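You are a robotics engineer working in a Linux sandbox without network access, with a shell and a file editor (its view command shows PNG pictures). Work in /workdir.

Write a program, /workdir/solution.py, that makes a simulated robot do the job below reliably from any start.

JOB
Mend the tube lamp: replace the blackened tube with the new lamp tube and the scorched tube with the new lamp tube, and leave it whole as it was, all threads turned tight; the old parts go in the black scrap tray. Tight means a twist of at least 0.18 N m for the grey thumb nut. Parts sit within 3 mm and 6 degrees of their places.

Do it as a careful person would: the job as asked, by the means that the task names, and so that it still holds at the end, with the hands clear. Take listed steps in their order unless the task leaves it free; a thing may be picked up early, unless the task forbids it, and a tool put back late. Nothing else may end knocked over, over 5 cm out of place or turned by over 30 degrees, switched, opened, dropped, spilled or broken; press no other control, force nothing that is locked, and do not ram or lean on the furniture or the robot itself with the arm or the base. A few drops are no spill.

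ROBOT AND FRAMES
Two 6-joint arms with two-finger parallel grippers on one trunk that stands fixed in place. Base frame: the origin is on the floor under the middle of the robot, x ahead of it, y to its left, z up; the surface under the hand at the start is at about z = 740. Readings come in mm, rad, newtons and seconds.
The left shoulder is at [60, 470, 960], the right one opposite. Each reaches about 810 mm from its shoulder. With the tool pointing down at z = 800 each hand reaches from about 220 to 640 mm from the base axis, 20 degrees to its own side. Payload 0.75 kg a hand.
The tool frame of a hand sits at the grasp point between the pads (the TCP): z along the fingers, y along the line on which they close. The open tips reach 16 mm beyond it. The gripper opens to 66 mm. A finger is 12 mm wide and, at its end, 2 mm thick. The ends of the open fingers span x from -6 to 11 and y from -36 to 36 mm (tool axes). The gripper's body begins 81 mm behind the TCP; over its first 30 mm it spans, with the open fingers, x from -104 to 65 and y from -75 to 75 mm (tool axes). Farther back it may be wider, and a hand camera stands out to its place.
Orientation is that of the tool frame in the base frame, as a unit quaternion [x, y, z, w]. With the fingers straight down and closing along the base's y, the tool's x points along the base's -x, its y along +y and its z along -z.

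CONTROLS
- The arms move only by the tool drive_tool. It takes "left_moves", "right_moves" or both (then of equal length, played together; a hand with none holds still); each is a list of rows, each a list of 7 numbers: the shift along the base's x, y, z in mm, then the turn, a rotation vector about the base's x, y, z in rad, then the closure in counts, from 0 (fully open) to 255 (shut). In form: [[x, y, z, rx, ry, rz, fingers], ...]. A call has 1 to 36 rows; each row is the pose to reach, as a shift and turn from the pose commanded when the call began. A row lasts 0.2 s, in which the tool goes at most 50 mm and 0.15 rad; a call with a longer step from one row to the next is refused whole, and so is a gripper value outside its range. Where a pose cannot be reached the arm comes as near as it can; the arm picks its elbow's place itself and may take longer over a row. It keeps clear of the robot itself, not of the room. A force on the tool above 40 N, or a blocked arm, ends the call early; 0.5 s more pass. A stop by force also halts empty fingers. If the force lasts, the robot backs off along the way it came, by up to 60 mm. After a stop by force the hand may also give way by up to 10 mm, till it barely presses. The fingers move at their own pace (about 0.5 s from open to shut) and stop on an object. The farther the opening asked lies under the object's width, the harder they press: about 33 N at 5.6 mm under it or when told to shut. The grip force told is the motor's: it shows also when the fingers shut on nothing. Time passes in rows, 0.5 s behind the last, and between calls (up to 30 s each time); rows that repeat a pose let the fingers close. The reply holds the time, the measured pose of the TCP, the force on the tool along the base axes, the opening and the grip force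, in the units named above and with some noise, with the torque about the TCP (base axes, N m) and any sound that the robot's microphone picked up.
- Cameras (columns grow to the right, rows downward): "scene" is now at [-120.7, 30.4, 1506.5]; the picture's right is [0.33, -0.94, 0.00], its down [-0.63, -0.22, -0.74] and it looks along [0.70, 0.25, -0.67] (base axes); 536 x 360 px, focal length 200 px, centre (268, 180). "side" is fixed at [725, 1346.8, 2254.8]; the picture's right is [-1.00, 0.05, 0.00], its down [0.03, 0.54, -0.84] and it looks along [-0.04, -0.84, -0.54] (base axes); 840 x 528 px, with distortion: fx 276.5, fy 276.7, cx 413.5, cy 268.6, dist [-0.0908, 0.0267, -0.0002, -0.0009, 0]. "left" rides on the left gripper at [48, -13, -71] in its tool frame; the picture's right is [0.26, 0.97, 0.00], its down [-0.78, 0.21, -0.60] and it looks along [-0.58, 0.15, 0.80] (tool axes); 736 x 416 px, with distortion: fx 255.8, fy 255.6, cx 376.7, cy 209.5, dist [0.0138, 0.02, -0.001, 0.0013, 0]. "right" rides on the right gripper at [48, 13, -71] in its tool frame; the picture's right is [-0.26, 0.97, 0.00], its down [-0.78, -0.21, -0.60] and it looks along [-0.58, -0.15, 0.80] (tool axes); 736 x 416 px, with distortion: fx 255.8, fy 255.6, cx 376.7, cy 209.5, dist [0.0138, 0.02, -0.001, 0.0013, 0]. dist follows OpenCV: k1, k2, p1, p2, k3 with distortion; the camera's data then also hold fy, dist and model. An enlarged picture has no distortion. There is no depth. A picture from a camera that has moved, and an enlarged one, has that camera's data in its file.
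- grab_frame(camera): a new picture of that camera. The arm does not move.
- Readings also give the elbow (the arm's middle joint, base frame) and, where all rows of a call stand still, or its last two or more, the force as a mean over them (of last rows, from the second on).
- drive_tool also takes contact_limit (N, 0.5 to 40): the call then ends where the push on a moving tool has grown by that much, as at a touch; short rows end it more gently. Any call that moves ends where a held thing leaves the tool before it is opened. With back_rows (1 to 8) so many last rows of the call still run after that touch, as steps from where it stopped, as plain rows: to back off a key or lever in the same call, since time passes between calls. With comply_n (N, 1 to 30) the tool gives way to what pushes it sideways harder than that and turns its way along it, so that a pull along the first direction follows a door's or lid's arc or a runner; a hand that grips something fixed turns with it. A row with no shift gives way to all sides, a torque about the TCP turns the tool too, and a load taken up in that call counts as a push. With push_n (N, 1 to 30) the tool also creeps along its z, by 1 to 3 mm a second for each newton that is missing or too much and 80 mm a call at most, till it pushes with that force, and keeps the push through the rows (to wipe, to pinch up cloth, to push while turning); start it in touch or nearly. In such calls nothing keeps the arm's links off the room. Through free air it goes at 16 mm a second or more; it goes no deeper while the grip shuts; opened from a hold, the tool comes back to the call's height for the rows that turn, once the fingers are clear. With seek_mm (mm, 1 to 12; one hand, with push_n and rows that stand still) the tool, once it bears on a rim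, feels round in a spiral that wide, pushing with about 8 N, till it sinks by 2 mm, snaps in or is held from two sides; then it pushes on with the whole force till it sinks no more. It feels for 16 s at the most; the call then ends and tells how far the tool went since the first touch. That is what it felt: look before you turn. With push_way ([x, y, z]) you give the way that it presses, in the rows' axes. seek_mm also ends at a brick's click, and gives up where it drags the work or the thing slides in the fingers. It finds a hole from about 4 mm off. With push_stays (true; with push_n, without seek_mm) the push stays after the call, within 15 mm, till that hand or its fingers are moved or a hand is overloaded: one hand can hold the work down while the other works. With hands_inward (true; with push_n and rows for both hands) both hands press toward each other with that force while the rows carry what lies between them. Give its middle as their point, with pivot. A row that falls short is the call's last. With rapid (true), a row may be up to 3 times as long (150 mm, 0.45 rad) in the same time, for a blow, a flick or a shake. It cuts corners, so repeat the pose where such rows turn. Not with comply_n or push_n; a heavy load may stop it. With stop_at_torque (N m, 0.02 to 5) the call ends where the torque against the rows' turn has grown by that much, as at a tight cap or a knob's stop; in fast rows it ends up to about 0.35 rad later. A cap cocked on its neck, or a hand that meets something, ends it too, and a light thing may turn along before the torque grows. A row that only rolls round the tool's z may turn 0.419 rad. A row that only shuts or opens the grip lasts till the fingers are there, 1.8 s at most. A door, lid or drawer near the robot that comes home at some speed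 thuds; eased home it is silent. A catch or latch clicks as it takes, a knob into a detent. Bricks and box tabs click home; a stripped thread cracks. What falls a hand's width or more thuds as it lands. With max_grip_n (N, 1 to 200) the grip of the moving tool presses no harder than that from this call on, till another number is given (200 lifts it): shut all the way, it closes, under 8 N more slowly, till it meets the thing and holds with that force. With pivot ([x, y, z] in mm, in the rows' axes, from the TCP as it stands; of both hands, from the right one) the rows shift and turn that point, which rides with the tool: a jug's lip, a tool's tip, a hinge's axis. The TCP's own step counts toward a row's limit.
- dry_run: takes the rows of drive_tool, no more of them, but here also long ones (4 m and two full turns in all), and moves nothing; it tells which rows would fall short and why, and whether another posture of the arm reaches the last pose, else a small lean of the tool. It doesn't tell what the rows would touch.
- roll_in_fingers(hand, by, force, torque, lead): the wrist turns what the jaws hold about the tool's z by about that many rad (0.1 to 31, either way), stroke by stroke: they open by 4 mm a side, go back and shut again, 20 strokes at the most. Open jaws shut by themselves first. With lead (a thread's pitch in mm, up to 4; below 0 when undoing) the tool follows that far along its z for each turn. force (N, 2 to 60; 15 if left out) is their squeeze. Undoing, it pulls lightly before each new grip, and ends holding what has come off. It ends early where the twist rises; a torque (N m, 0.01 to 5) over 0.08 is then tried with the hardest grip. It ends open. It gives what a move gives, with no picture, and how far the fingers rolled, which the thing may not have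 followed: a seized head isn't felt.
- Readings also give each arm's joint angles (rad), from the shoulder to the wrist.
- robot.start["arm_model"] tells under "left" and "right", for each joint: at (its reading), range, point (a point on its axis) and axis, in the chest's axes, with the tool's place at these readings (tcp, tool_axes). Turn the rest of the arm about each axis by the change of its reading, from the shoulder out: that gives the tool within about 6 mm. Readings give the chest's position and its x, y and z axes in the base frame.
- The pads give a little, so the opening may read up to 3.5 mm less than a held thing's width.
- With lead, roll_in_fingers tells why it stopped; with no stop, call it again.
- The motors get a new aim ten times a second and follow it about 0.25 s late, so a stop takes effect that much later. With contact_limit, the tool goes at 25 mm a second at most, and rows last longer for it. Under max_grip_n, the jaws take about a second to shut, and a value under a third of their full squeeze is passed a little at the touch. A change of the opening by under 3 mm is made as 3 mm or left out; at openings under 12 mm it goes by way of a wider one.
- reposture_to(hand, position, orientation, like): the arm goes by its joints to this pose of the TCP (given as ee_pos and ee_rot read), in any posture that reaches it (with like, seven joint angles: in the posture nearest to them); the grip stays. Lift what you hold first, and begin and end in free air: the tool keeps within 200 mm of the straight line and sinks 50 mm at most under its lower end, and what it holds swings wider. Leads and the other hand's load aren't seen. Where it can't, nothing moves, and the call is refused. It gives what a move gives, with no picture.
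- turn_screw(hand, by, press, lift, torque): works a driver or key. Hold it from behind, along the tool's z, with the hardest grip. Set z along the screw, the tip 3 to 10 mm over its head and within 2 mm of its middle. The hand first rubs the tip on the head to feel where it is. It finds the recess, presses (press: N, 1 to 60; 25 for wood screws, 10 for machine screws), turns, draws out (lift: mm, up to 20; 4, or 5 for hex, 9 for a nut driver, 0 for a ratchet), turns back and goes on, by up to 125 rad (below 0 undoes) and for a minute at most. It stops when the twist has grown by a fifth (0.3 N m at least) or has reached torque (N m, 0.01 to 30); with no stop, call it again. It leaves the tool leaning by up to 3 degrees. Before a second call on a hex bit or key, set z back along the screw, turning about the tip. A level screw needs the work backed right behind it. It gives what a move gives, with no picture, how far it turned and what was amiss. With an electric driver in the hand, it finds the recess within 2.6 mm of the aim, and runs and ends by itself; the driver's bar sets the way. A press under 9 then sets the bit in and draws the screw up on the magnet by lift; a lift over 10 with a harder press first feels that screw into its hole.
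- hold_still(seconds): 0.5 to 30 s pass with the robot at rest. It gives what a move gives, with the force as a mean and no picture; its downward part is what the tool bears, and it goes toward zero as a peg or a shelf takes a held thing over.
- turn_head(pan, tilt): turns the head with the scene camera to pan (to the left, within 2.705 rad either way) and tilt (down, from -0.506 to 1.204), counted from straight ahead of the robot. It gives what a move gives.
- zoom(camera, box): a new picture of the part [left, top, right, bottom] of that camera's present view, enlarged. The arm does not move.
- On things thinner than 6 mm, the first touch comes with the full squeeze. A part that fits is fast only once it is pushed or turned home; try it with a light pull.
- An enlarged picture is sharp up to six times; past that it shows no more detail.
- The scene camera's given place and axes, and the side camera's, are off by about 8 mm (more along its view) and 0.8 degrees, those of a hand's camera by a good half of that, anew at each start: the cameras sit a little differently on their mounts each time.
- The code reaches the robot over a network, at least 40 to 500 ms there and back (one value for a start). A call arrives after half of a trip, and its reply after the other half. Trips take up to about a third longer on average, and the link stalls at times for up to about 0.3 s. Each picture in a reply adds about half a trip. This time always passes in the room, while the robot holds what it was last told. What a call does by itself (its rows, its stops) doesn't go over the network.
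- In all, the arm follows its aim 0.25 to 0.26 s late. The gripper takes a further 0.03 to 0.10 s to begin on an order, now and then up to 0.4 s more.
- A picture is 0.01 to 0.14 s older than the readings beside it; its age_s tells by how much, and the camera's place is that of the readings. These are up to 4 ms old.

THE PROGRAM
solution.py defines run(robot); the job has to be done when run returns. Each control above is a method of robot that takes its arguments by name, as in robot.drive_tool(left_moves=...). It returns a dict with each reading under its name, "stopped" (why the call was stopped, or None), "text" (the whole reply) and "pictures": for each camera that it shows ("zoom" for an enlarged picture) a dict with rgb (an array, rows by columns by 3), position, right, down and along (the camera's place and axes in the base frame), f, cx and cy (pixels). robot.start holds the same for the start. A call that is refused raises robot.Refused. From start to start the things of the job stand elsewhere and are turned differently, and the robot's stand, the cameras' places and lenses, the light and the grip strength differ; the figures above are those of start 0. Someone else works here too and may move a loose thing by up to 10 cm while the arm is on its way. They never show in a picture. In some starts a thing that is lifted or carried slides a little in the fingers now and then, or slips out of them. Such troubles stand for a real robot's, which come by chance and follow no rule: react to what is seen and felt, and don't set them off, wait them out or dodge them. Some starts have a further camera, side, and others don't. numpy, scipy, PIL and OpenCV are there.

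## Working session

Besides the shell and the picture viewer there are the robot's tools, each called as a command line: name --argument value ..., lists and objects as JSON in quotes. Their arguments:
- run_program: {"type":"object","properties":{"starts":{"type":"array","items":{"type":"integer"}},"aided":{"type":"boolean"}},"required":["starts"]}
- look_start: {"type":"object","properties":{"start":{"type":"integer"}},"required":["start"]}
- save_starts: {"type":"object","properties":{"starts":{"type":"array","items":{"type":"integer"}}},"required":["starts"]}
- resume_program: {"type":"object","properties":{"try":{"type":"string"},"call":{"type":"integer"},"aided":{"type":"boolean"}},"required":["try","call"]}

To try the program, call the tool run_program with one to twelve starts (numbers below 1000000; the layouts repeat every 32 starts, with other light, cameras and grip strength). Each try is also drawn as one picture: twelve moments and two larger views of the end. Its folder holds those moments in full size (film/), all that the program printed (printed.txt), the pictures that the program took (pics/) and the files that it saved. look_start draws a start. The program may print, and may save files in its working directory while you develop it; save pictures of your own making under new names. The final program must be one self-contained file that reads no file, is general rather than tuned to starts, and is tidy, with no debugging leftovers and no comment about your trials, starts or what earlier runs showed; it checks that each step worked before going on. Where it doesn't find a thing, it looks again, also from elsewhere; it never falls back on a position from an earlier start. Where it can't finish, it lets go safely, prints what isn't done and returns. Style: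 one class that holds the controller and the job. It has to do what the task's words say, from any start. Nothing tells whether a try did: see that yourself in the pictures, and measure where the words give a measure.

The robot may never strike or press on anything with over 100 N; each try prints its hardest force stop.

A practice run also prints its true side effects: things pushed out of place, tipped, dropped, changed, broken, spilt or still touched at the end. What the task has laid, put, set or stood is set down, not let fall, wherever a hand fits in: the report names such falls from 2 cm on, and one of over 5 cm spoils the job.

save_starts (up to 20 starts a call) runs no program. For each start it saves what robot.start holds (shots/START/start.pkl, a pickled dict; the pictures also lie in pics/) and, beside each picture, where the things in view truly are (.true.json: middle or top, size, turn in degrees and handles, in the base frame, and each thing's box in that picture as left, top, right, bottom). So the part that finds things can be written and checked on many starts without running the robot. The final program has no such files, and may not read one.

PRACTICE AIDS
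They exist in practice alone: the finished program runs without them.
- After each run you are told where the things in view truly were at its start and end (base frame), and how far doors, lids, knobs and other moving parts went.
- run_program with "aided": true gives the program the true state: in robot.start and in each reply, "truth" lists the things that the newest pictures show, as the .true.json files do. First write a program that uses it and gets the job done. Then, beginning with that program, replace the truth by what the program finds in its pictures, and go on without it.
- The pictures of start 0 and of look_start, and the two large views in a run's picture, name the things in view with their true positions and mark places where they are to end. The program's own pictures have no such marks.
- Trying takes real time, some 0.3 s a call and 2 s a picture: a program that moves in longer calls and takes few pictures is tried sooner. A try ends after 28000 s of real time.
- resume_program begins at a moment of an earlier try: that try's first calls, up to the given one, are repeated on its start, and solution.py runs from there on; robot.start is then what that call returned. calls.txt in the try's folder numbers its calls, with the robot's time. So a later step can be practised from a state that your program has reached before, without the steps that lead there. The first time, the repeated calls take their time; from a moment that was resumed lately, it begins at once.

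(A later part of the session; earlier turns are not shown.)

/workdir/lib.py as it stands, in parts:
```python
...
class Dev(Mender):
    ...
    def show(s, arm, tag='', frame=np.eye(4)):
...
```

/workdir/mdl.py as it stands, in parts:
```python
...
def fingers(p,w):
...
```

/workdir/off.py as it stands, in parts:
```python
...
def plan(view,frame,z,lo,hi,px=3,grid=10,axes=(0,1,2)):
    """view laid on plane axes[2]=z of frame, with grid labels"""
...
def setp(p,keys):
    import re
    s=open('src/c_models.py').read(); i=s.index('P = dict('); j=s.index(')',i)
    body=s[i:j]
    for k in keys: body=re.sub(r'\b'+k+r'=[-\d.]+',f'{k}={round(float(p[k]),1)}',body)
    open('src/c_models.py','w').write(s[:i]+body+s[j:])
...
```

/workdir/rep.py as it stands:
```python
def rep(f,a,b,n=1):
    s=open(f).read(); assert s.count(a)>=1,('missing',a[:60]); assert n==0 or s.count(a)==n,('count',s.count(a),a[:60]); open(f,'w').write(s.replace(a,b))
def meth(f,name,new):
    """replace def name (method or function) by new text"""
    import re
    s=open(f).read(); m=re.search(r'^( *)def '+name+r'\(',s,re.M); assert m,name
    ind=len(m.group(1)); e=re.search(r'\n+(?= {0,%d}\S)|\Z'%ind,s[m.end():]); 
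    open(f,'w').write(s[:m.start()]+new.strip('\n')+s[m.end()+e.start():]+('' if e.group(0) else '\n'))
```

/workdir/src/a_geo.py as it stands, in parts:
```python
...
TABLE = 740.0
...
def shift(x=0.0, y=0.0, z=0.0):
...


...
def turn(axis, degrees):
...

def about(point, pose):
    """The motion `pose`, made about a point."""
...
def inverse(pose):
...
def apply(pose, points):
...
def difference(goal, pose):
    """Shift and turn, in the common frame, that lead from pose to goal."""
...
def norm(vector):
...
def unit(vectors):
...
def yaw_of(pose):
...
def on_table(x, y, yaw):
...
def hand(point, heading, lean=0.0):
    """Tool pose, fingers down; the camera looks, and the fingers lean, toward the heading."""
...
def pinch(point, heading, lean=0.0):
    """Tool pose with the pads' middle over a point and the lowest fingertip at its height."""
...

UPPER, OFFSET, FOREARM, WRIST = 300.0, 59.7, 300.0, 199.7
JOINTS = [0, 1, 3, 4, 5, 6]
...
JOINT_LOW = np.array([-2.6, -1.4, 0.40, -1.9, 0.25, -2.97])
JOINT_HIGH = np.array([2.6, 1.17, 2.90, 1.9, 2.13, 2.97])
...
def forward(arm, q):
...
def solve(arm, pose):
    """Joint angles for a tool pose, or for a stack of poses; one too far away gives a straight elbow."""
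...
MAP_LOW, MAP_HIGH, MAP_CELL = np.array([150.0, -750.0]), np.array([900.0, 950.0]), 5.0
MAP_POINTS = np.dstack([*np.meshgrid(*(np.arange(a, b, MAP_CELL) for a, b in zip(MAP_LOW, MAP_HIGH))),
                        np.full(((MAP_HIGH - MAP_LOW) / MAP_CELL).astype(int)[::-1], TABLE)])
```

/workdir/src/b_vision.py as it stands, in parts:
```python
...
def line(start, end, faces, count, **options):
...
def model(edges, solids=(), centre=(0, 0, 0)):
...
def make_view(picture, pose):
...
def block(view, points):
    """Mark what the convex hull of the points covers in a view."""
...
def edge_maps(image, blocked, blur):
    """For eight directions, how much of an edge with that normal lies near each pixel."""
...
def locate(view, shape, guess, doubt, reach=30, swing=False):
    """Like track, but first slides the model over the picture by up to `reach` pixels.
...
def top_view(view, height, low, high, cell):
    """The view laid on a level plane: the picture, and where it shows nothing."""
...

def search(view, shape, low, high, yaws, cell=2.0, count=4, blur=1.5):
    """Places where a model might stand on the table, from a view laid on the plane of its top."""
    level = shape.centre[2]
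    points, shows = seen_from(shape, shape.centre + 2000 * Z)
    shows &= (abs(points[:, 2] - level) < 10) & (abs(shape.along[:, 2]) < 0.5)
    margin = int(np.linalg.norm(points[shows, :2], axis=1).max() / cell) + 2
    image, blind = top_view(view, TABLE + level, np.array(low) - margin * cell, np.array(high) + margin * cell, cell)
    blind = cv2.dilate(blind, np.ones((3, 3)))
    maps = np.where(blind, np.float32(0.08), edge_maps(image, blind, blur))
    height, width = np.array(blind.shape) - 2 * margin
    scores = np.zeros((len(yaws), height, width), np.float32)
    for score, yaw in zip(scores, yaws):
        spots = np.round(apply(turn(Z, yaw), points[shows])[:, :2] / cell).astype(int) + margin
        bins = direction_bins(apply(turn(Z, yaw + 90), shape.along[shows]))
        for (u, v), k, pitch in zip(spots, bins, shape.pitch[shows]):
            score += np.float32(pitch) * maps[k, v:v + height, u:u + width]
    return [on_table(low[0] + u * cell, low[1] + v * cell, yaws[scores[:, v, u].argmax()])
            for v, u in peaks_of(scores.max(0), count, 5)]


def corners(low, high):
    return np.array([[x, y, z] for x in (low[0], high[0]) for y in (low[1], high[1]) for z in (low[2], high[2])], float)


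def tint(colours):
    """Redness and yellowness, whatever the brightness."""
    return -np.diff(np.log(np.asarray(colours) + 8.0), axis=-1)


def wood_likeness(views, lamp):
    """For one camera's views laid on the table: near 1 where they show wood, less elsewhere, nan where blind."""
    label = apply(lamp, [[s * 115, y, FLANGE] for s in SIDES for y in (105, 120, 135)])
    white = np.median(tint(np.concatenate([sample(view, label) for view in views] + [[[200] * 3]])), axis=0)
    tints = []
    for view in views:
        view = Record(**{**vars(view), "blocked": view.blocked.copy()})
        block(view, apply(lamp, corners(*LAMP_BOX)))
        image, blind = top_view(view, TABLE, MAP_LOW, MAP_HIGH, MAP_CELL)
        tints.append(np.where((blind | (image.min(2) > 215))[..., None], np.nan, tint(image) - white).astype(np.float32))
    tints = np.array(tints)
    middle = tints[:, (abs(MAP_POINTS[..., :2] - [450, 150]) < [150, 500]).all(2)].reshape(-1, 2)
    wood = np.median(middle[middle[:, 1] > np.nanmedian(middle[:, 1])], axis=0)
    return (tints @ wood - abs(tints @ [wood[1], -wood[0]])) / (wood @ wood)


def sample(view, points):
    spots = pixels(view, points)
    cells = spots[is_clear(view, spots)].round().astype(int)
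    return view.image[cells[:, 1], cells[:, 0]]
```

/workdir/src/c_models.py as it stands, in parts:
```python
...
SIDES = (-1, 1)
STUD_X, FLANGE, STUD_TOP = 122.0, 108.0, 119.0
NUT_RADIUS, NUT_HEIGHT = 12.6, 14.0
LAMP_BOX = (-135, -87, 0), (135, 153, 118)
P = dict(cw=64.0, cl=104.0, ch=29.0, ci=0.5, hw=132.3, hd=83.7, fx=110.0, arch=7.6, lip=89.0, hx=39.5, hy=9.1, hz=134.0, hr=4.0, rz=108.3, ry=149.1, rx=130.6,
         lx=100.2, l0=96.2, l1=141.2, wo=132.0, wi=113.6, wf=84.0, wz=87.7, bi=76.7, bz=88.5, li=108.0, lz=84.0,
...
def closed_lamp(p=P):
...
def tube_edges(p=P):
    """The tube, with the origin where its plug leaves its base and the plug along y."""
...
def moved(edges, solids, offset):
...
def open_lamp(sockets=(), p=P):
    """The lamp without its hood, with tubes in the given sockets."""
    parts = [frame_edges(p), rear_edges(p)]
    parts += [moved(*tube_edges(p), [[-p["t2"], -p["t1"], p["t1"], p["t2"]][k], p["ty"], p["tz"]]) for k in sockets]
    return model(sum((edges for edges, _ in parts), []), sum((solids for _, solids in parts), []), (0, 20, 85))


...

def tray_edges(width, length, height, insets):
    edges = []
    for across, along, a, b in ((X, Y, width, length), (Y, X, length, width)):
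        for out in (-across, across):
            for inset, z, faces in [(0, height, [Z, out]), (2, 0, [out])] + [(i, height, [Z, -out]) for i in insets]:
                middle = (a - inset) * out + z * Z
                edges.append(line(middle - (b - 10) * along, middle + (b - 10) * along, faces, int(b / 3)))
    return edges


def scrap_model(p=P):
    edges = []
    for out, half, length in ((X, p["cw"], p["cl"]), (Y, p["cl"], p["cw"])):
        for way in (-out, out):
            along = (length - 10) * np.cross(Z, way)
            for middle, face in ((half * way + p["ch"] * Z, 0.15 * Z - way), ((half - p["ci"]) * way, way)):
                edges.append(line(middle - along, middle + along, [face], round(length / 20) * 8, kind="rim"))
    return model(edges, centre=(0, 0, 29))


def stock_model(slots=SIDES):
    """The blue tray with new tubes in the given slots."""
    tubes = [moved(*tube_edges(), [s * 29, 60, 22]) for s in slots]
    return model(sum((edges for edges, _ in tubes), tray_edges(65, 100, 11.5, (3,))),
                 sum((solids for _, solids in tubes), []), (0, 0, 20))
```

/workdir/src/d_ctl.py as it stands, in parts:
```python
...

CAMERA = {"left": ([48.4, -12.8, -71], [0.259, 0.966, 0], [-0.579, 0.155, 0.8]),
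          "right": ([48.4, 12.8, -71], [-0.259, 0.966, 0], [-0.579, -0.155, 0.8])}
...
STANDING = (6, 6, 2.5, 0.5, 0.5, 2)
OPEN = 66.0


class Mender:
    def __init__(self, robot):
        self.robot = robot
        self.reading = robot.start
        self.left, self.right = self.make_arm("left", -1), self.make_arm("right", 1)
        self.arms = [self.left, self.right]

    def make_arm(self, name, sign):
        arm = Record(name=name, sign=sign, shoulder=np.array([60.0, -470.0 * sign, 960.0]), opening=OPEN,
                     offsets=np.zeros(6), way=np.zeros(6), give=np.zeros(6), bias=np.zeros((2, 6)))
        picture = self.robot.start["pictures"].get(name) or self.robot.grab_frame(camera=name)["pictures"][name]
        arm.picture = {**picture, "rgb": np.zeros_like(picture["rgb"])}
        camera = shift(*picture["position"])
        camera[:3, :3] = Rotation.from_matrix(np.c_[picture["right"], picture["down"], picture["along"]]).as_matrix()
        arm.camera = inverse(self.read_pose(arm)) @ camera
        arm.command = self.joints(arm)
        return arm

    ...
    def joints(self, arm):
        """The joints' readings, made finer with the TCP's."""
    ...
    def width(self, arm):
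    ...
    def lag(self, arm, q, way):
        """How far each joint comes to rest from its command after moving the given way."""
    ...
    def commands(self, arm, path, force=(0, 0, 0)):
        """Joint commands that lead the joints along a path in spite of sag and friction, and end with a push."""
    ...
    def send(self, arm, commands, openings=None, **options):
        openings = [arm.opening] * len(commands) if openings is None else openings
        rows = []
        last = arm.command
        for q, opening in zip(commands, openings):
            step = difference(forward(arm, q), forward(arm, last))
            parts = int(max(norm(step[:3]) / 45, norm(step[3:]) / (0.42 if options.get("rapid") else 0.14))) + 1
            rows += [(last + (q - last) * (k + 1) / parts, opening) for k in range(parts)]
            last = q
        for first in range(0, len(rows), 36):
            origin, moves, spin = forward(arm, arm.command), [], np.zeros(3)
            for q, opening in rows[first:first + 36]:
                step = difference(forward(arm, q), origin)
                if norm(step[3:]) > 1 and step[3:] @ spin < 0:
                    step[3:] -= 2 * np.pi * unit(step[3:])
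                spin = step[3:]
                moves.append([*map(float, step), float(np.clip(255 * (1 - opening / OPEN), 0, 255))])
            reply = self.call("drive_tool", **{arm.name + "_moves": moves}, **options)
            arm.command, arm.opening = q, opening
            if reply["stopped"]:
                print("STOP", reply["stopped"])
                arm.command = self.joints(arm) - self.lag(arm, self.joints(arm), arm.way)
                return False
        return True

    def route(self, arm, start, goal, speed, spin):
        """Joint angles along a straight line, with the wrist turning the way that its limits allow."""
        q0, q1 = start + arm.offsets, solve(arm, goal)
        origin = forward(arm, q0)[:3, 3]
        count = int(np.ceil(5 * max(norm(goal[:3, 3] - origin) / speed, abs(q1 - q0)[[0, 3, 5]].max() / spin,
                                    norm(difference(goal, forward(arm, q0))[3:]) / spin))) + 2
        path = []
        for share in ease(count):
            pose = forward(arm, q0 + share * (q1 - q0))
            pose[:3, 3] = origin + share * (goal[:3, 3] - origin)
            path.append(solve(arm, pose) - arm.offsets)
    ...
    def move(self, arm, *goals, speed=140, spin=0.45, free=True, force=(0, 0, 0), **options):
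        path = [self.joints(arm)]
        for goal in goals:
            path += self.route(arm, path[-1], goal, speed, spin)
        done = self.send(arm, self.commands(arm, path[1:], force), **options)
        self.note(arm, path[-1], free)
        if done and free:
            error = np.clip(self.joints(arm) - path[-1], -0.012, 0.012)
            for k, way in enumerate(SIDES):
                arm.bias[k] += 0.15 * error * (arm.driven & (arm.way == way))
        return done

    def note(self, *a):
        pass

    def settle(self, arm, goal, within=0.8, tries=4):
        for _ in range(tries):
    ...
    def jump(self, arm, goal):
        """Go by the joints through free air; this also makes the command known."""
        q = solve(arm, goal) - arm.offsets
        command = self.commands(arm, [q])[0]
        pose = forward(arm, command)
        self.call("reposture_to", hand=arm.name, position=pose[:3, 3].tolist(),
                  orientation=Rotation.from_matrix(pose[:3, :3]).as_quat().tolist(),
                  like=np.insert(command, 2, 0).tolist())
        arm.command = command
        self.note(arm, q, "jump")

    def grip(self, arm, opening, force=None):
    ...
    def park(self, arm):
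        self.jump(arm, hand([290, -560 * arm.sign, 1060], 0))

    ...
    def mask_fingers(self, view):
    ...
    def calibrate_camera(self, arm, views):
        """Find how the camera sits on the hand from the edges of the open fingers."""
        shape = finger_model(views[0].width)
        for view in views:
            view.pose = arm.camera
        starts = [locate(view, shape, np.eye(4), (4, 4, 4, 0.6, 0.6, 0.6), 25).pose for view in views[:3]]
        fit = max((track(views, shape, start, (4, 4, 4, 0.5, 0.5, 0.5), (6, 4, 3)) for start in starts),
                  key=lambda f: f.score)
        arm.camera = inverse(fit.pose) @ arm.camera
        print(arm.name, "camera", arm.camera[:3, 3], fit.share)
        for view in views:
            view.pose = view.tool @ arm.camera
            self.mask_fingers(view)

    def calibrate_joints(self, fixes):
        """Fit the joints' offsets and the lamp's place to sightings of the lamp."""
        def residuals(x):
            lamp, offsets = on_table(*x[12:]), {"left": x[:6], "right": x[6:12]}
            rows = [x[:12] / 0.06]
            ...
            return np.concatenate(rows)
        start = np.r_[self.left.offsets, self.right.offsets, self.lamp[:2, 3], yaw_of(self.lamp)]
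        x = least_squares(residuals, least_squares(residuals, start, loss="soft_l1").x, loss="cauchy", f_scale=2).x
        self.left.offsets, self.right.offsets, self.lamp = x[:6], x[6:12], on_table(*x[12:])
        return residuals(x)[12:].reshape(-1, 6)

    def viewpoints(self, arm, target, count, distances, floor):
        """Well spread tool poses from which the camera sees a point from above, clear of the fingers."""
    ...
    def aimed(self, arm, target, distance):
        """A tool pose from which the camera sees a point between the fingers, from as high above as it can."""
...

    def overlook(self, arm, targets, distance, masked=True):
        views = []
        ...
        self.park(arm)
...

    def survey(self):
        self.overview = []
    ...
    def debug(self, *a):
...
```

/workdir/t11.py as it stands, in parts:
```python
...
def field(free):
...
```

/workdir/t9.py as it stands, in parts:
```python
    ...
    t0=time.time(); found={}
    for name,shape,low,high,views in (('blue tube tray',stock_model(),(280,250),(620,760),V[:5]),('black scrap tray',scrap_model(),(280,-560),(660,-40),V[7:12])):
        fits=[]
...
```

```bash
cd /workdir && python3 - <<'EOF'
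from rep import *
import re
# ---------- geometry
f='src/a_geo.py'
s=open(f).read()
i=s.index('MAP_LOW, MAP_HIGH')
s=s[:i]+'''def facing(arm, poses):
    """The poses' places, turned about the vertical so that their x points away from the arm's shoulder."""
    outward = unit((poses[..., :3, 3] - arm.shoulder) * [1, 1, 0])
    result = poses.copy()
    result[..., :3, :3] = np.stack([outward, np.cross(Z, outward), 0 * outward + Z], -1)
    return result


def within_reach(arm, pose):
    """The pose, drawn in level toward the shoulder as far as the arm's length demands."""
    wrist = apply(pose, -WRIST * Z) - arm.shoulder
    excess = norm(wrist[:2]) - np.sqrt(max((REACH - 4) ** 2 - wrist[2] ** 2, 0))
    return shift(*-max(excess, 0) * unit(wrist[:2])) @ pose


# ---------------------------------------------------------------- the map of the table

'''+s[i:]+'''

def corners(low, high):
    return np.array([[x, y, z] for x in (low[0], high[0]) for y in (low[1], high[1]) for z in (low[2], high[2])], float)


def footprint(pose, box, grow=0.0):
    cells = (apply(pose, corners(*np.array(box) + [[-grow], [grow]]))[:, :2] - MAP_LOW) / MAP_CELL
    covered = np.zeros(MAP_POINTS.shape[:2], np.uint8)
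    return cv2.fillConvexPoly(covered, cv2.convexHull(cells.round().astype(np.int32)), 1) > 0


def depths(region):
    """How far each cell lies inside a region of the map; below zero outside it."""
    inside = np.pad(region, 1).astype(np.uint8)
    distance = cv2.distanceTransform(inside, cv2.DIST_L2, 5) - cv2.distanceTransform(1 - inside, cv2.DIST_L2, 5)
    return distance[1:-1, 1:-1] * MAP_CELL


def least(field, poses, box):
    """The least value of a map under a box, for each of a stack of poses."""
    ticks = (np.linspace(a, b, int((b - a) / 30) + 2) for a, b in zip(box[0][:2], box[1][:2]))
    points = np.stack(np.meshgrid(*ticks), -1).reshape(-1, 2) @ poses[:, :2, :2].swapaxes(1, 2) + poses[:, None, :2, 3]
    cells = np.clip(((points - MAP_LOW) / MAP_CELL).round().astype(int), 0, np.array(field.shape[::-1]) - 1)
    return field[cells[..., 1], cells[..., 0]].min(1)


def arrange(points, yaws):
    """A stack of level poses: each of the points with each of the yaws."""
    poses = np.repeat([turn(Z, yaw) for yaw in yaws], len(points), 0)
    poses[:, :3, 3] = np.tile(points, (len(yaws), 1))
    return poses
'''
s=s.replace('UPPER, OFFSET, FOREARM, WRIST = 300.0, 59.7, 300.0, 199.7','UPPER, OFFSET, FOREARM, WRIST, REACH = 300.0, 59.7, 300.0, 199.7, 603.0')
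open(f,'w').write(s)

# ---------- vision
f='src/b_vision.py'
meth(f,'corners','@@'); rep(f,'@@\n\n\n','')
rep(f,'def search(view, shape, low, high, yaws, cell=2.0, count=4, blur=1.5):\n    """Places where a model might stand on the table, from a view laid on the plane of its top."""',
 'def search(view, shape, low, high, yaws, cell, count, floor=TABLE):\n    """Places where a model might stand on a floor, from a view laid on the plane of its top."""')
rep(f,'top_view(view, TABLE + level,','top_view(view, floor + level,')
rep(f,'edge_maps(image, blind, blur))\n    height','edge_maps(image, blind, 1.5))\n    height')
rep(f,'return [on_table(low[0] + u * cell, low[1] + v * cell, yaws[scores[:, v, u].argmax()])','return [shift(low[0] + u * cell, low[1] + v * cell, floor) @ turn(Z, yaws[scores[:, v, u].argmax()])')

# ---------- models
f='src/c_models.py'
rep(f,'''LAMP_BOX = (-135, -87, 0), (135, 153, 118)
''','''SOCKETS = [shift(x, 85, 66) for x in (-75, -25, 25, 75)]
LAMP_BOX = (-135, -87, 0), (135, 153, 118)
HOOD_BOX = (-133, -85, 88.5), (133, 85, 134)
REFLECTOR_BOX = (-113, -75, 58), (113, 75, 100)
TRAY_BOX = (-66, -105, 0), (66, 105, 29)
TUBE_BOX = (-16, -140, -10), (16, 13, 10)
NUT_BOX = (-13, -13, 0), (13, 13, 14)
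''')
s=open(f).read(); i=s.index('def tray_edges'); j=s.index('def scrap_model'); s=s[:i]+s[j:]; open(f,'w').write(s)
meth(f,'stock_model','''
def stock_model():
    """The blue tray with the new tubes in it."""
    edges, solids = [], []
    for across, along, half, length in ((X, Y, 65, 90), (Y, X, 100, 55)):
        for out in (-across, across):
            for inset, z, faces in ((0, 11.5, [Z, out]), (3, 11.5, [Z, -out]), (2, 0, [out])):
                middle = (half - inset) * out + z * Z
                edges.append(line(middle - length * along, middle + length * along, faces, length // 3 + 3))
    for slot in SLOTS:
        tube, tube_solids = moved(*tube_edges(), slot[:3, 3])
        edges, solids = edges + tube, solids + tube_solids
    return model(edges, solids, (0, 0, 20))
''')
rep(f,'SOCKETS = [','SLOTS = [shift(x, 60, 22) for x in (-29, 29)]\nSOCKETS = [')
rep(f,'''    parts += [moved(*tube_edges(p), [[-p["t2"], -p["t1"], p["t1"], p["t2"]][k], p["ty"], p["tz"]]) for k in sockets]''','''    parts += [moved(*tube_edges(p), SOCKETS[k][:3, 3]) for k in sockets]''')

# ---------- controller
f='src/d_ctl.py'
s=open(f).read(); i=s.index('CAMERA = {'); j=s.index('class Mender')
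s=s[:i]+'''OPEN = 66.0
CARRY_LEVEL = 935.0
STANDING = (6, 6, 2.5, 0.5, 0.5, 2)
HANDOVER = shift(370, 0, 1080) @ turn(Y, 10) @ turn(X, -90)
BASE_GRIP = pinch([0, -12, -7], 90, 25)
GLASS_GRIP = turn(Y, 180) @ pinch([0, -65, -6], 90, 20)
NUT_GRIP = pinch([0, 0, 3], 0)
LEANS = (0, 10, -10, 20, -20, 30)


def make_thing(name, shape, box, pose, **handling):
    """level: the height at which its frame rests. handling: grips, width, squeeze and slip (in the fingers)."""
    return Record(name=name, shape=shape, box=box, pose=pose, level=pose[2, 3], **handling)


def resting(thing):
    return shift(*thing.pose[:2, 3], thing.level) @ turn(Z, yaw_of(thing.pose))


'''+s[j:]
i=s.index('    def survey(self)'); s=s[:i].rstrip()+'\n'
open(f,'w').write(s)
rep(f,'''        self.arms = [self.left, self.right]
''','''        self.arms = [self.left, self.right]
        self.lamp = self.hood = self.reflector = self.stock = self.scrap = None
        self.loose = []
        self.views = []
''')
rep(f,'''opening=OPEN,
                     offsets''','''opening=OPEN,
                     thing=None, held=None, synced=False, driven=np.zeros(6, bool),
                     offsets''')
meth(f,'margin','''
    def margin(self, arm, poses):
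        """How far the arm stays from its limits (rad, or 100 mm of its reach) at a pose or at each of a stack."""
        q = solve(arm, poses) - arm.offsets
        wrist = np.linalg.norm(poses[..., :3, 3] - WRIST * poses[..., :3, 2] - arm.shoulder, axis=-1)
        return np.minimum(np.minimum(q - JOINT_LOW, JOINT_HIGH - q).min(-1), (REACH - wrist) / 100)

    def lifted_margin(self, arm, poses, lift=50):
        return np.minimum(self.margin(arm, poses), self.margin(arm, shift(z=lift) @ poses))
''')
rep(f,'''            if reply["stopped"]:
                print("STOP", reply["stopped"])
                arm.command = self.joints(arm) - self.lag(arm, self.joints(arm), arm.way)
                return False
        return True
''','''            if reply["stopped"]:
                print("STOP", reply["stopped"])  #D
                arm.command = self.joints(arm) - self.lag(arm, self.joints(arm), arm.way)
                arm.give, arm.synced = np.zeros(6), False
            self.check_hold(arm)
            if reply["stopped"]:
                return False
        return True

    def check_hold(self, arm):
        """Raise LookupError if what the hand carried has left it."""
        thing = arm.thing
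        if thing and self.width(arm) < thing.width - 5:
            thing.pose, arm.thing = self.tool(arm) @ arm.held, None
            raise LookupError(f"the {thing.name} slipped out of the fingers")
''')
rep(f,"        self.note(arm, path[-1], free)\n","        self.note(arm, path[-1], free)  #D\n")
rep(f,'''    def note(self, *a):
        pass

''','')
rep(f,'''        arm.command = command
        self.note(arm, q, "jump")
''','''        arm.command, arm.synced = command, True
        self.note(arm, q, "jump")  #D
        self.check_hold(arm)

    def travel(self, arm, goal):
        """Go to a goal by way of a level that clears everything on the table."""
        here = self.tool(arm)
        raised = [within_reach(arm, shift(z=max(CARRY_LEVEL - pose[2, 3], 0)) @ pose) for pose in (here, goal)]
        if not arm.synced:
            self.move(arm, raised[0])
            self.jump(arm, self.tool(arm))
        elif norm(goal[:2, 3] - here[:2, 3]) < 25 and norm(difference(goal, here)[3:]) < 0.3:
            raised = []
        if not self.move(arm, *[pose for pose in raised if pose[2, 3] < CARRY_LEVEL + 1], within_reach(arm, goal)):
            raise LookupError(f"the {arm.name} arm met something on its way")

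    def play(self, arm, *parts, **options):
        """One call made of joint paths, of poses to go to slowly and of openings for the fingers."""
        path, openings, opening = [self.joints(arm)], [], arm.opening
        for part in parts:
            if np.isscalar(part):
                part, opening = path[-1:] * 2, part
            elif isinstance(part, np.ndarray):
                part = self.route(arm, path[-1], part, 40, 0.45)
            path += part
            openings += [opening] * len(part)
        return self.send(arm, self.commands(arm, path[1:]), openings, **options)
''')
rep(f,'''        self.jump(arm, hand([290, -560 * arm.sign, 1060], 0))''','''        self.travel(arm, hand([290, -560 * arm.sign, 1060], 0))''')
meth(f,'look','''
    def look(self, arm, masked=True):
        picture = self.robot.grab_frame(camera=arm.name)["pictures"][arm.name]
        tool = self.tool(arm)
        view = make_view(picture, tool @ arm.camera)
        view.arm, view.q, view.tool, view.width = arm, self.joints(arm), tool, self.width(arm)
        view.picture = picture  #D
        if masked:
            self.mask_fingers(view)
        return view
''')
meth(f,'look_at','@@'); rep(f,'@@\n\n','')
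rep(f,'''        arm.picture = {**picture, "rgb": np.zeros_like(picture["rgb"])}
''','')
rep(f,'arm.camera[:3, 3], fit.share)\n','arm.camera[:3, 3], fit.share)  #D\n')
rep(f,'''self.lamp[:2, 3], yaw_of(self.lamp)]''','''self.lamp.pose[:2, 3], yaw_of(self.lamp.pose)]''')
rep(f,'''self.lamp = x[:6], x[6:12], on_table(*x[12:])
        return residuals(x)[12:].reshape(-1, 6)''','''self.lamp.pose = x[:6], x[6:12], on_table(*x[12:])''')
meth(f,'overlook','''
    def overlook(self, arm, targets):
        poses = [self.aimed(arm, np.array([*target, TABLE + 50]), 460) for target in targets]
        views = []
        for pose in poses:
            if pose is not None and pose[2, 3] > 980:
                self.jump(arm, pose)
                views.append(self.look(arm, masked=False))
        self.park(arm)
        return views
''')
EOF
cat > src/e_find.py <<'EOF'

    # ---- finding things

    def best_fit(self, views, shape, low, high, yaws, cell=4.0, floor=TABLE, doubt=(10, 10, 6, 2, 2, 4), swing=False):
        """All fits of a model that stands somewhere in a region, the best first."""
        fits = []
        for view in views:
            for guess in search(view, shape, low, high, yaws, cell, 2 if len(views) > 1 else 5, floor):
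                fits.append(locate(view, shape, guess, doubt, 10, swing))
                fits[-1].view = view
        return sorted(fits, key=lambda fit: -fit.score)

    def survey(self):
        """Look over the table, find the lamp and calibrate both arms on it."""
        for arm in self.arms:
            self.jump(arm, hand([290, -560 * arm.sign, 1060], 0))
        for arm, targets in ((self.left, [(420, 720), (600, 620), (420, 500), (600, 380), (430, 300), (440, 150), (430, 0)]),
                             (self.right, [(420, -450), (600, -300), (420, -200), (620, -60), (430, -40), (440, 120)])):
            views = self.overlook(arm, targets)
            self.calibrate_camera(arm, views)
            self.views += views
        shape, doubt = closed_lamp(), (20, 20, 20, 4, 4, 4)
        fits = self.best_fit(self.views[3:7] + self.views[-4:], shape, (280, -200), (620, 480), np.arange(-170, -9, 4.0),
                             doubt=doubt, swing=True)
        if fits[0].share < 0.65:
            raise RuntimeError("the lamp is not to be seen")
        self.lamp = make_thing("lamp", shape, LAMP_BOX, on_table(*fits[0].pose[:2, 3], yaw_of(fits[0].pose)))
        fixes = [(fit.view.arm, fit.view.q, inverse(fit.view.tool) @ fit.pose) for fit in fits
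                 if fit.share > 0.65 and fit.score > 0.5 * fits[0].score and norm(fit.pose[:3, 3] - fits[0].pose[:3, 3]) < 120]
        for arm in self.arms:
            self.calibrate_joints(fixes)
            for pose in self.viewpoints(arm, apply(self.lamp.pose, [0, 20, FLANGE]), 7, (170, 300), 930):
                self.jump(arm, pose)
                view = self.look(arm)
                self.views.append(view)
                fit = locate(view, shape, self.lamp.pose, doubt, 45, True)
                if fit.share > 0.65 and fit.support > 60:
                    fixes.append((arm, view.q, inverse(view.tool) @ fit.pose))
                    self.calibrate_joints(fixes)
            self.park(arm)
        print(np.degrees(self.left.offsets), np.degrees(self.right.offsets), self.lamp.pose[:2, 3], yaw_of(self.lamp.pose), len(fixes))  #D
        for view in self.views:
            view.tool = forward(view.arm, view.q + view.arm.offsets)
            view.pose = view.tool @ view.arm.camera

    def map_table(self):
        """Find the trays, the table's edges and whatever else stands on it."""
        own = [[view for view in self.views if view.arm is arm] for arm in self.arms]
        trays = []
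        for name, shape, views, low, high in (("tube tray", stock_model(), own[0][:5], (280, 200), (640, 780)),
                                              ("scrap tray", scrap_model(), own[1][:5], (280, -580), (660, -20))):
            fit = self.best_fit(views, shape, low, high, np.arange(-180, 0, 5.0))[0]
            if fit.share < 0.7:
                raise RuntimeError(f"the {name} is not to be seen")
            trays.append(make_thing(name, shape, TRAY_BOX, on_table(*fit.pose[:2, 3], yaw_of(fit.pose))))
        self.stock, self.scrap = trays
        likeness = np.concatenate([wood_likeness(views, self.lamp.pose) for views in own])
        votes, looks = (likeness > 0.55).sum(0), np.isfinite(likeness).sum(0)
        wood = (votes > 0) & (votes >= 0.5 * looks) | (looks == 0) & footprint(self.lamp.pose, LAMP_BOX, 70)
        wood |= footprint(self.lamp.pose, LAMP_BOX, 12)
        rows = np.flatnonzero(wood[:, 30:80].mean(1) > 0.7)
        top = np.zeros_like(wood)
        top[rows[0]:rows[-1] + 1, np.flatnonzero(wood[rows].mean(0) > 0.5)[0]:] = True
        clutter = top & ~wood & (MAP_POINTS[..., 0] > 500)
        for tray in trays:
            clutter &= ~footprint(tray.pose, TRAY_BOX, 25)
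        self.from_edge = depths(top)
        self.from_clutter = depths(cv2.morphologyEx(clutter.astype(np.uint8), cv2.MORPH_OPEN, np.ones((9, 9))) == 0)
        self.views = []

    def look_past(self, arm):
        """A view in which what the hand carries is blanked out."""
        view = self.look(arm)
        if arm.thing:
            block(view, apply(view.tool @ arm.held, corners(*np.array(arm.thing.box) + [[-2], [2]])))
        return view

    def fix(self, arm, thing, reach=25, doubt=STANDING):
        """Correct a thing's place from where the hand is now; tell whether it is seen there."""
        view = self.look_past(arm)
        fit = locate(view, thing.shape, resting(thing), doubt, reach)
        self.debug("fix " + thing.name, view, thing.shape, fit, thing.pose)  #D
        seen = fit.share > 0.58 and fit.support > 8
        if seen:
            thing.pose = fit.pose
        return seen

    def find(self, arm, thing):
        """Search for a thing round its last known place, from above and then from other sides."""
        size = norm(np.subtract(*thing.box)[:2])
        middle, yaw = apply(resting(thing), thing.shape.centre), yaw_of(thing.pose)
        others = [other.pose[:2, 3] for other in self.loose if other is not thing]
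        for offset, swing in (((0, 0), 45), ((-80, 0), 180), ((0, 100), 180), ((0, -100), 180), ((80, 0), 180)):
            pose = self.aimed(arm, middle + [*offset, 0], 260 + 0.4 * size)
            if pose is None or pose[2, 3] < CARRY_LEVEL - 30:
                continue
            self.travel(arm, pose)
            view = self.look_past(arm)
            fits = self.best_fit([view], thing.shape, thing.pose[:2, 3] - 150, thing.pose[:2, 3] + 150,
                                 yaw + np.arange(-swing, swing + 1, 5.0), 1 + size / 120, thing.level)
            fits = [fit for fit in fits if all(norm(fit.pose[:2, 3] - other) > 15 for other in others)]
            if fits: self.debug("find " + thing.name, view, thing.shape, fits[0], thing.pose)  #D
            if fits and fits[0].share > 0.72 and fits[0].support > 8:
                thing.pose = fits[0].pose
                return
        raise RuntimeError(f"the {thing.name} is not to be seen")

    def fix_held(self, arm):
        """Measure how the thing lies in the fingers."""
        view, thing = self.look(arm), arm.thing
        fits = [locate(view, thing.shape, view.tool @ about(9 * Z, turn(Y, tilt)) @ arm.held, thing.slip, 25)
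                for tilt in (0, -6, 6)]
        fit = max(fits, key=lambda fit: fit.score)
        self.debug("held " + thing.name, view, thing.shape, fit, view.tool @ arm.held)  #D
        if fit.share > 0.5:
            arm.held = inverse(view.tool) @ fit.pose

    # ---- taking and leaving things

    def hover(self, arm, thing, relative, opening=None):
        """Bring the hand to a pose that is tied to a thing, and see the thing from there."""
        for _ in range(3):
            self.travel(arm, thing.pose @ relative)
            if opening is not None and opening != arm.opening:
                self.grip(arm, opening)
            expected = thing.pose
            if not self.fix(arm, thing):
                self.find(arm, thing)
            elif norm(difference(thing.pose @ relative, expected @ relative)[:3]) < 15:
                return
        raise LookupError(f"the {thing.name} is not where it seemed to be")

    def close_in(self, arm, thing, grip, opening, back=70):
        """Put the open fingers round a grip on a thing, looking on the way down."""
        self.hover(arm, thing, grip @ shift(z=-back), opening)
        self.move(arm, shift(z=22) @ thing.pose @ grip, speed=70)
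        if not self.fix(arm, thing, 15):
            raise LookupError(f"the {thing.name} has gone from its place")
        self.move(arm, shift(z=6) @ thing.pose @ grip, thing.pose @ grip, speed=40)
        self.settle(arm, thing.pose @ grip, 1.0, 2)
        self.show(arm, "closed in", thing.pose @ grip)  #D
        if norm(difference(thing.pose @ grip, self.tool(arm))[:3]) > 4:
            raise LookupError(f"the fingers don't get round the {thing.name}")

    def grasp(self, arm, thing):
        if abs(self.grip(arm, 0, thing.squeeze) - thing.width) > 3.5:
            raise LookupError(f"the fingers missed the {thing.name}")
        arm.thing, arm.held = thing, inverse(self.tool(arm)) @ thing.pose
        self.show(arm, "grasped " + thing.name, thing.pose)  #D

    def pick(self, arm, thing, grip):
        """Lift a thing that lies free."""
        self.close_in(arm, thing, grip, min(thing.width + 20, 44))
        self.grasp(arm, thing)
        self.move(arm, shift(z=45) @ self.tool(arm), speed=50)
        self.fix_held(arm)

    def let_go(self, arm, room=16):
        """Stop pushing and open the fingers."""
        if arm.thing:
            arm.thing.pose, arm.thing = self.tool(arm) @ arm.held, None
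        self.play(arm, shift(z=0.3) @ self.tool(arm), min(self.width(arm) + room, OPEN))

    def put_down(self, arm, place, room=16):
        """Carry the thing to a place, lower it until it rests there and leave it."""
        thing = arm.thing
        self.travel(arm, shift(z=35) @ place @ inverse(arm.held))
        self.fix_held(arm)
        goal = place @ inverse(arm.held)
        self.move(arm, shift(z=8) @ goal, speed=50)
        for depth in (4, 9, 14):
            self.move(arm, shift(z=-depth) @ goal, speed=15, free=False)
            self.show(arm, f"down {depth}", goal)  #D
            if self.tool(arm)[2, 3] > goal[2, 3] - depth + 1.5:
                break
        self.let_go(arm, room)
        thing.level = thing.pose[2, 3]
        self.move(arm, shift(z=45) @ self.tool(arm), speed=60)
EOF
cat > src/f_plan.py <<'EOF'

    # ---- planning

    def room(self, *things):
        """The distance of each of the map's cells from the trays, the loose things and the given ones."""
        covered = [footprint(thing.pose, thing.box) for thing in (self.stock, self.scrap, *self.loose, *things)]
        return depths(~np.any(covered, 0))

    def holder_margins(self, lamps, spot):
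        """The right arm's margin for pressing on a spot of the lamp, for each lean."""
        place = facing(self.right, lamps @ shift(*spot))
        return np.array([self.margin(self.right, place @ pinch([0, 0, 0], 0, lean)) for lean in HOLDER_LEANS])

    def nut_margins(self, lamps, side):
        return np.array([self.lifted_margin(arm, facing(arm, lamps @ shift(side * STUD_X, 0, FLANGE)) @ NUT_GRIP, 30)
                         for arm in self.arms])

    def working_margin(self, lamps):
        """How well the arms reach all that they have to do on the lamp, for a stack of its poses."""
        margins = [self.lifted_margin(self.left, lamps @ socket @ shift(y=y) @ BASE_GRIP, 40)
                   for socket in SOCKETS[::3] for y in (4, -18)]
        margins += [self.nut_margins(lamps, side).max(0) for side in SIDES]
        return np.min([*margins, self.holder_margins(lamps, HOLDER_SPOTS[0]).max(0)], 0)

    def choose_grip(self, thing, *poses):
        """The arm and the grip that suit a thing best in all of these poses."""
        def worth(option):
            arm, grip = option
            return min(*self.lifted_margin(arm, np.array(poses) @ grip), 0.2) - 0.3 * (1 + grip[2, 2]) - 0.01 * arm.sign
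        arm, grip = max(((arm, grip) for arm in self.arms for grip in thing.grips), key=worth)
        if self.margin(arm, np.array(poses) @ grip).min() < 0:
            raise RuntimeError(f"the {thing.name} is out of reach")
        return arm, grip

    def plate_margins(self, poses):
        """The margins for holding the hood, or the reflector on it, by arm and grip."""
        return np.array([self.lifted_margin(arm, poses @ grip, 70) for arm in self.arms for grip in self.hood.grips])

    def way_is_clear(self, start, end):
        """Whether the hood can be carried from one pose to the other without coming near the clutter."""
        arm, grip = self.choose_grip(self.hood, start, end)
        path = self.route(arm, solve(arm, start @ grip) - arm.offsets, end @ grip, 200, 1)
        poses = np.array([forward(arm, q + arm.offsets) for q in path]) @ inverse(grip)
        return least(self.from_clutter, poses, HOOD_BOX).min() > 15

    def plan_bench(self, stay):
        """Where the lamp is best worked on (None: where it is), and where its hood can wait meanwhile.

        stay is what it is worth, in mm of dragging, to leave the lamp where it stands."""
        here, room = resting(self.lamp), self.room()
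        steps = np.array([[x, y, 0] for x in range(-150, 151, 10) for y in range(-200, 201, 10)])
        lamps = np.concatenate([[here], arrange(here[:3, 3] + steps, yaw_of(here) + np.arange(-30, 31, 10))])
        cost = np.linalg.norm(lamps[:, :2, 3] - here[:2, 3], axis=1) + 3 * np.degrees(np.arccos(np.clip(lamps[:, :2, 0] @ here[:2, 0], -1, 1)))
        spare = np.min([least(self.from_clutter, lamps, LAMP_BOX) - 10, least(self.from_edge, lamps, LAMP_BOX),
                        least(room, lamps, LAMP_BOX) - 35, 100 * self.working_margin(lamps) - 2], 0)
        spare[0] = min(least(room, lamps[:1], LAMP_BOX)[0] - 35, 100 * self.working_margin(here) - 2)
        cost += 12 * np.maximum(12 - spare, 0)
        cost[0] = 0 - stay if spare[0] > 0 else 40 * -spare[0] + 150 - stay

        points = MAP_POINTS[::2, ::2][(np.minimum(room, self.from_clutter)[::2, ::2] > 90) & (self.from_edge[::2, ::2] > 50)]
        hoods = arrange(points[points[:, 0] < 720] - HOOD_BOX[0][2] * Z, np.arange(-180, 180, 10))
        clear = np.min([least(self.from_clutter, hoods, HOOD_BOX) - 10, least(room, hoods, HOOD_BOX),
                        least(self.from_edge, hoods, HOOD_BOX) + 40], 0)
        hoods, clear = hoods[clear > 5], clear[clear > 5]
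        reaches = self.plate_margins(hoods) > 0.08

        plans = []
        for k in np.argsort(cost)[:250]:
            if plans and cost[k] > min(plan.cost for plan in plans):
                break
            usable = np.flatnonzero(reaches[self.plate_margins(lamps[k]) > (0.12 if k else 0.03)].any(0))
            if not len(usable):
                continue
            gap = np.minimum(clear[usable], least(depths(~footprint(lamps[k], LAMP_BOX)), hoods[usable], HOOD_BOX) - 6 * (k > 0))
            extra = 8 * np.maximum(28 - gap, 0) + np.linalg.norm(hoods[usable, :2, 3] - lamps[k][:2, 3], axis=1) / 20
            for j in np.argsort(extra)[:40:3]:
                if gap[j] > 5 and self.way_is_clear(lamps[k], hoods[usable[j]]):
                    plans.append(Record(lamp=lamps[k] if k else None, hood=hoods[usable[j]], cost=cost[k] + extra[j], gap=gap[j], spare=spare[k]))
                    break
        if not plans:
            raise RuntimeError("there is no room for the hood")
        return min(plans, key=lambda plan: plan.cost)

    def nut_place(self, arm):
        """A bare spot near the arm's hand where a nut is out of the way."""
        hood = Record(pose=self.hood_place, box=HOOD_BOX)
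        clear = np.min([self.room(hood) - 45, self.from_edge - 35, self.from_clutter - 110,
                        depths(~footprint(self.lamp.pose, LAMP_BOX)) - 110], 0)[::2, ::2]
        places = facing(arm, arrange(MAP_POINTS[::2, ::2].reshape(-1, 3), [0]))
        worth = np.minimum(np.minimum(clear.ravel(), 150 * (self.lifted_margin(arm, places @ NUT_GRIP, 80) - 0.1)), 15)
        return places[(worth - np.linalg.norm(places[:, :3, 3] - self.tool(arm)[:3, 3], axis=1) / 100).argmax()]
EOF
python3 - <<'EOF'
from rep import *
rep('/workdir/src/d_ctl.py','LEANS = (0, 10, -10, 20, -20, 30)\n','LEANS = (0, 10, -10, 20, -20, 30)\nHOLDER_SPOTS, HOLDER_LEANS = ((124, 45, 88), (124, -45, 88)), (30, 40, 20, 50)\n')
EOF
mv src/e_job.py old/e_job_old.py
```

```text
(no output)
```

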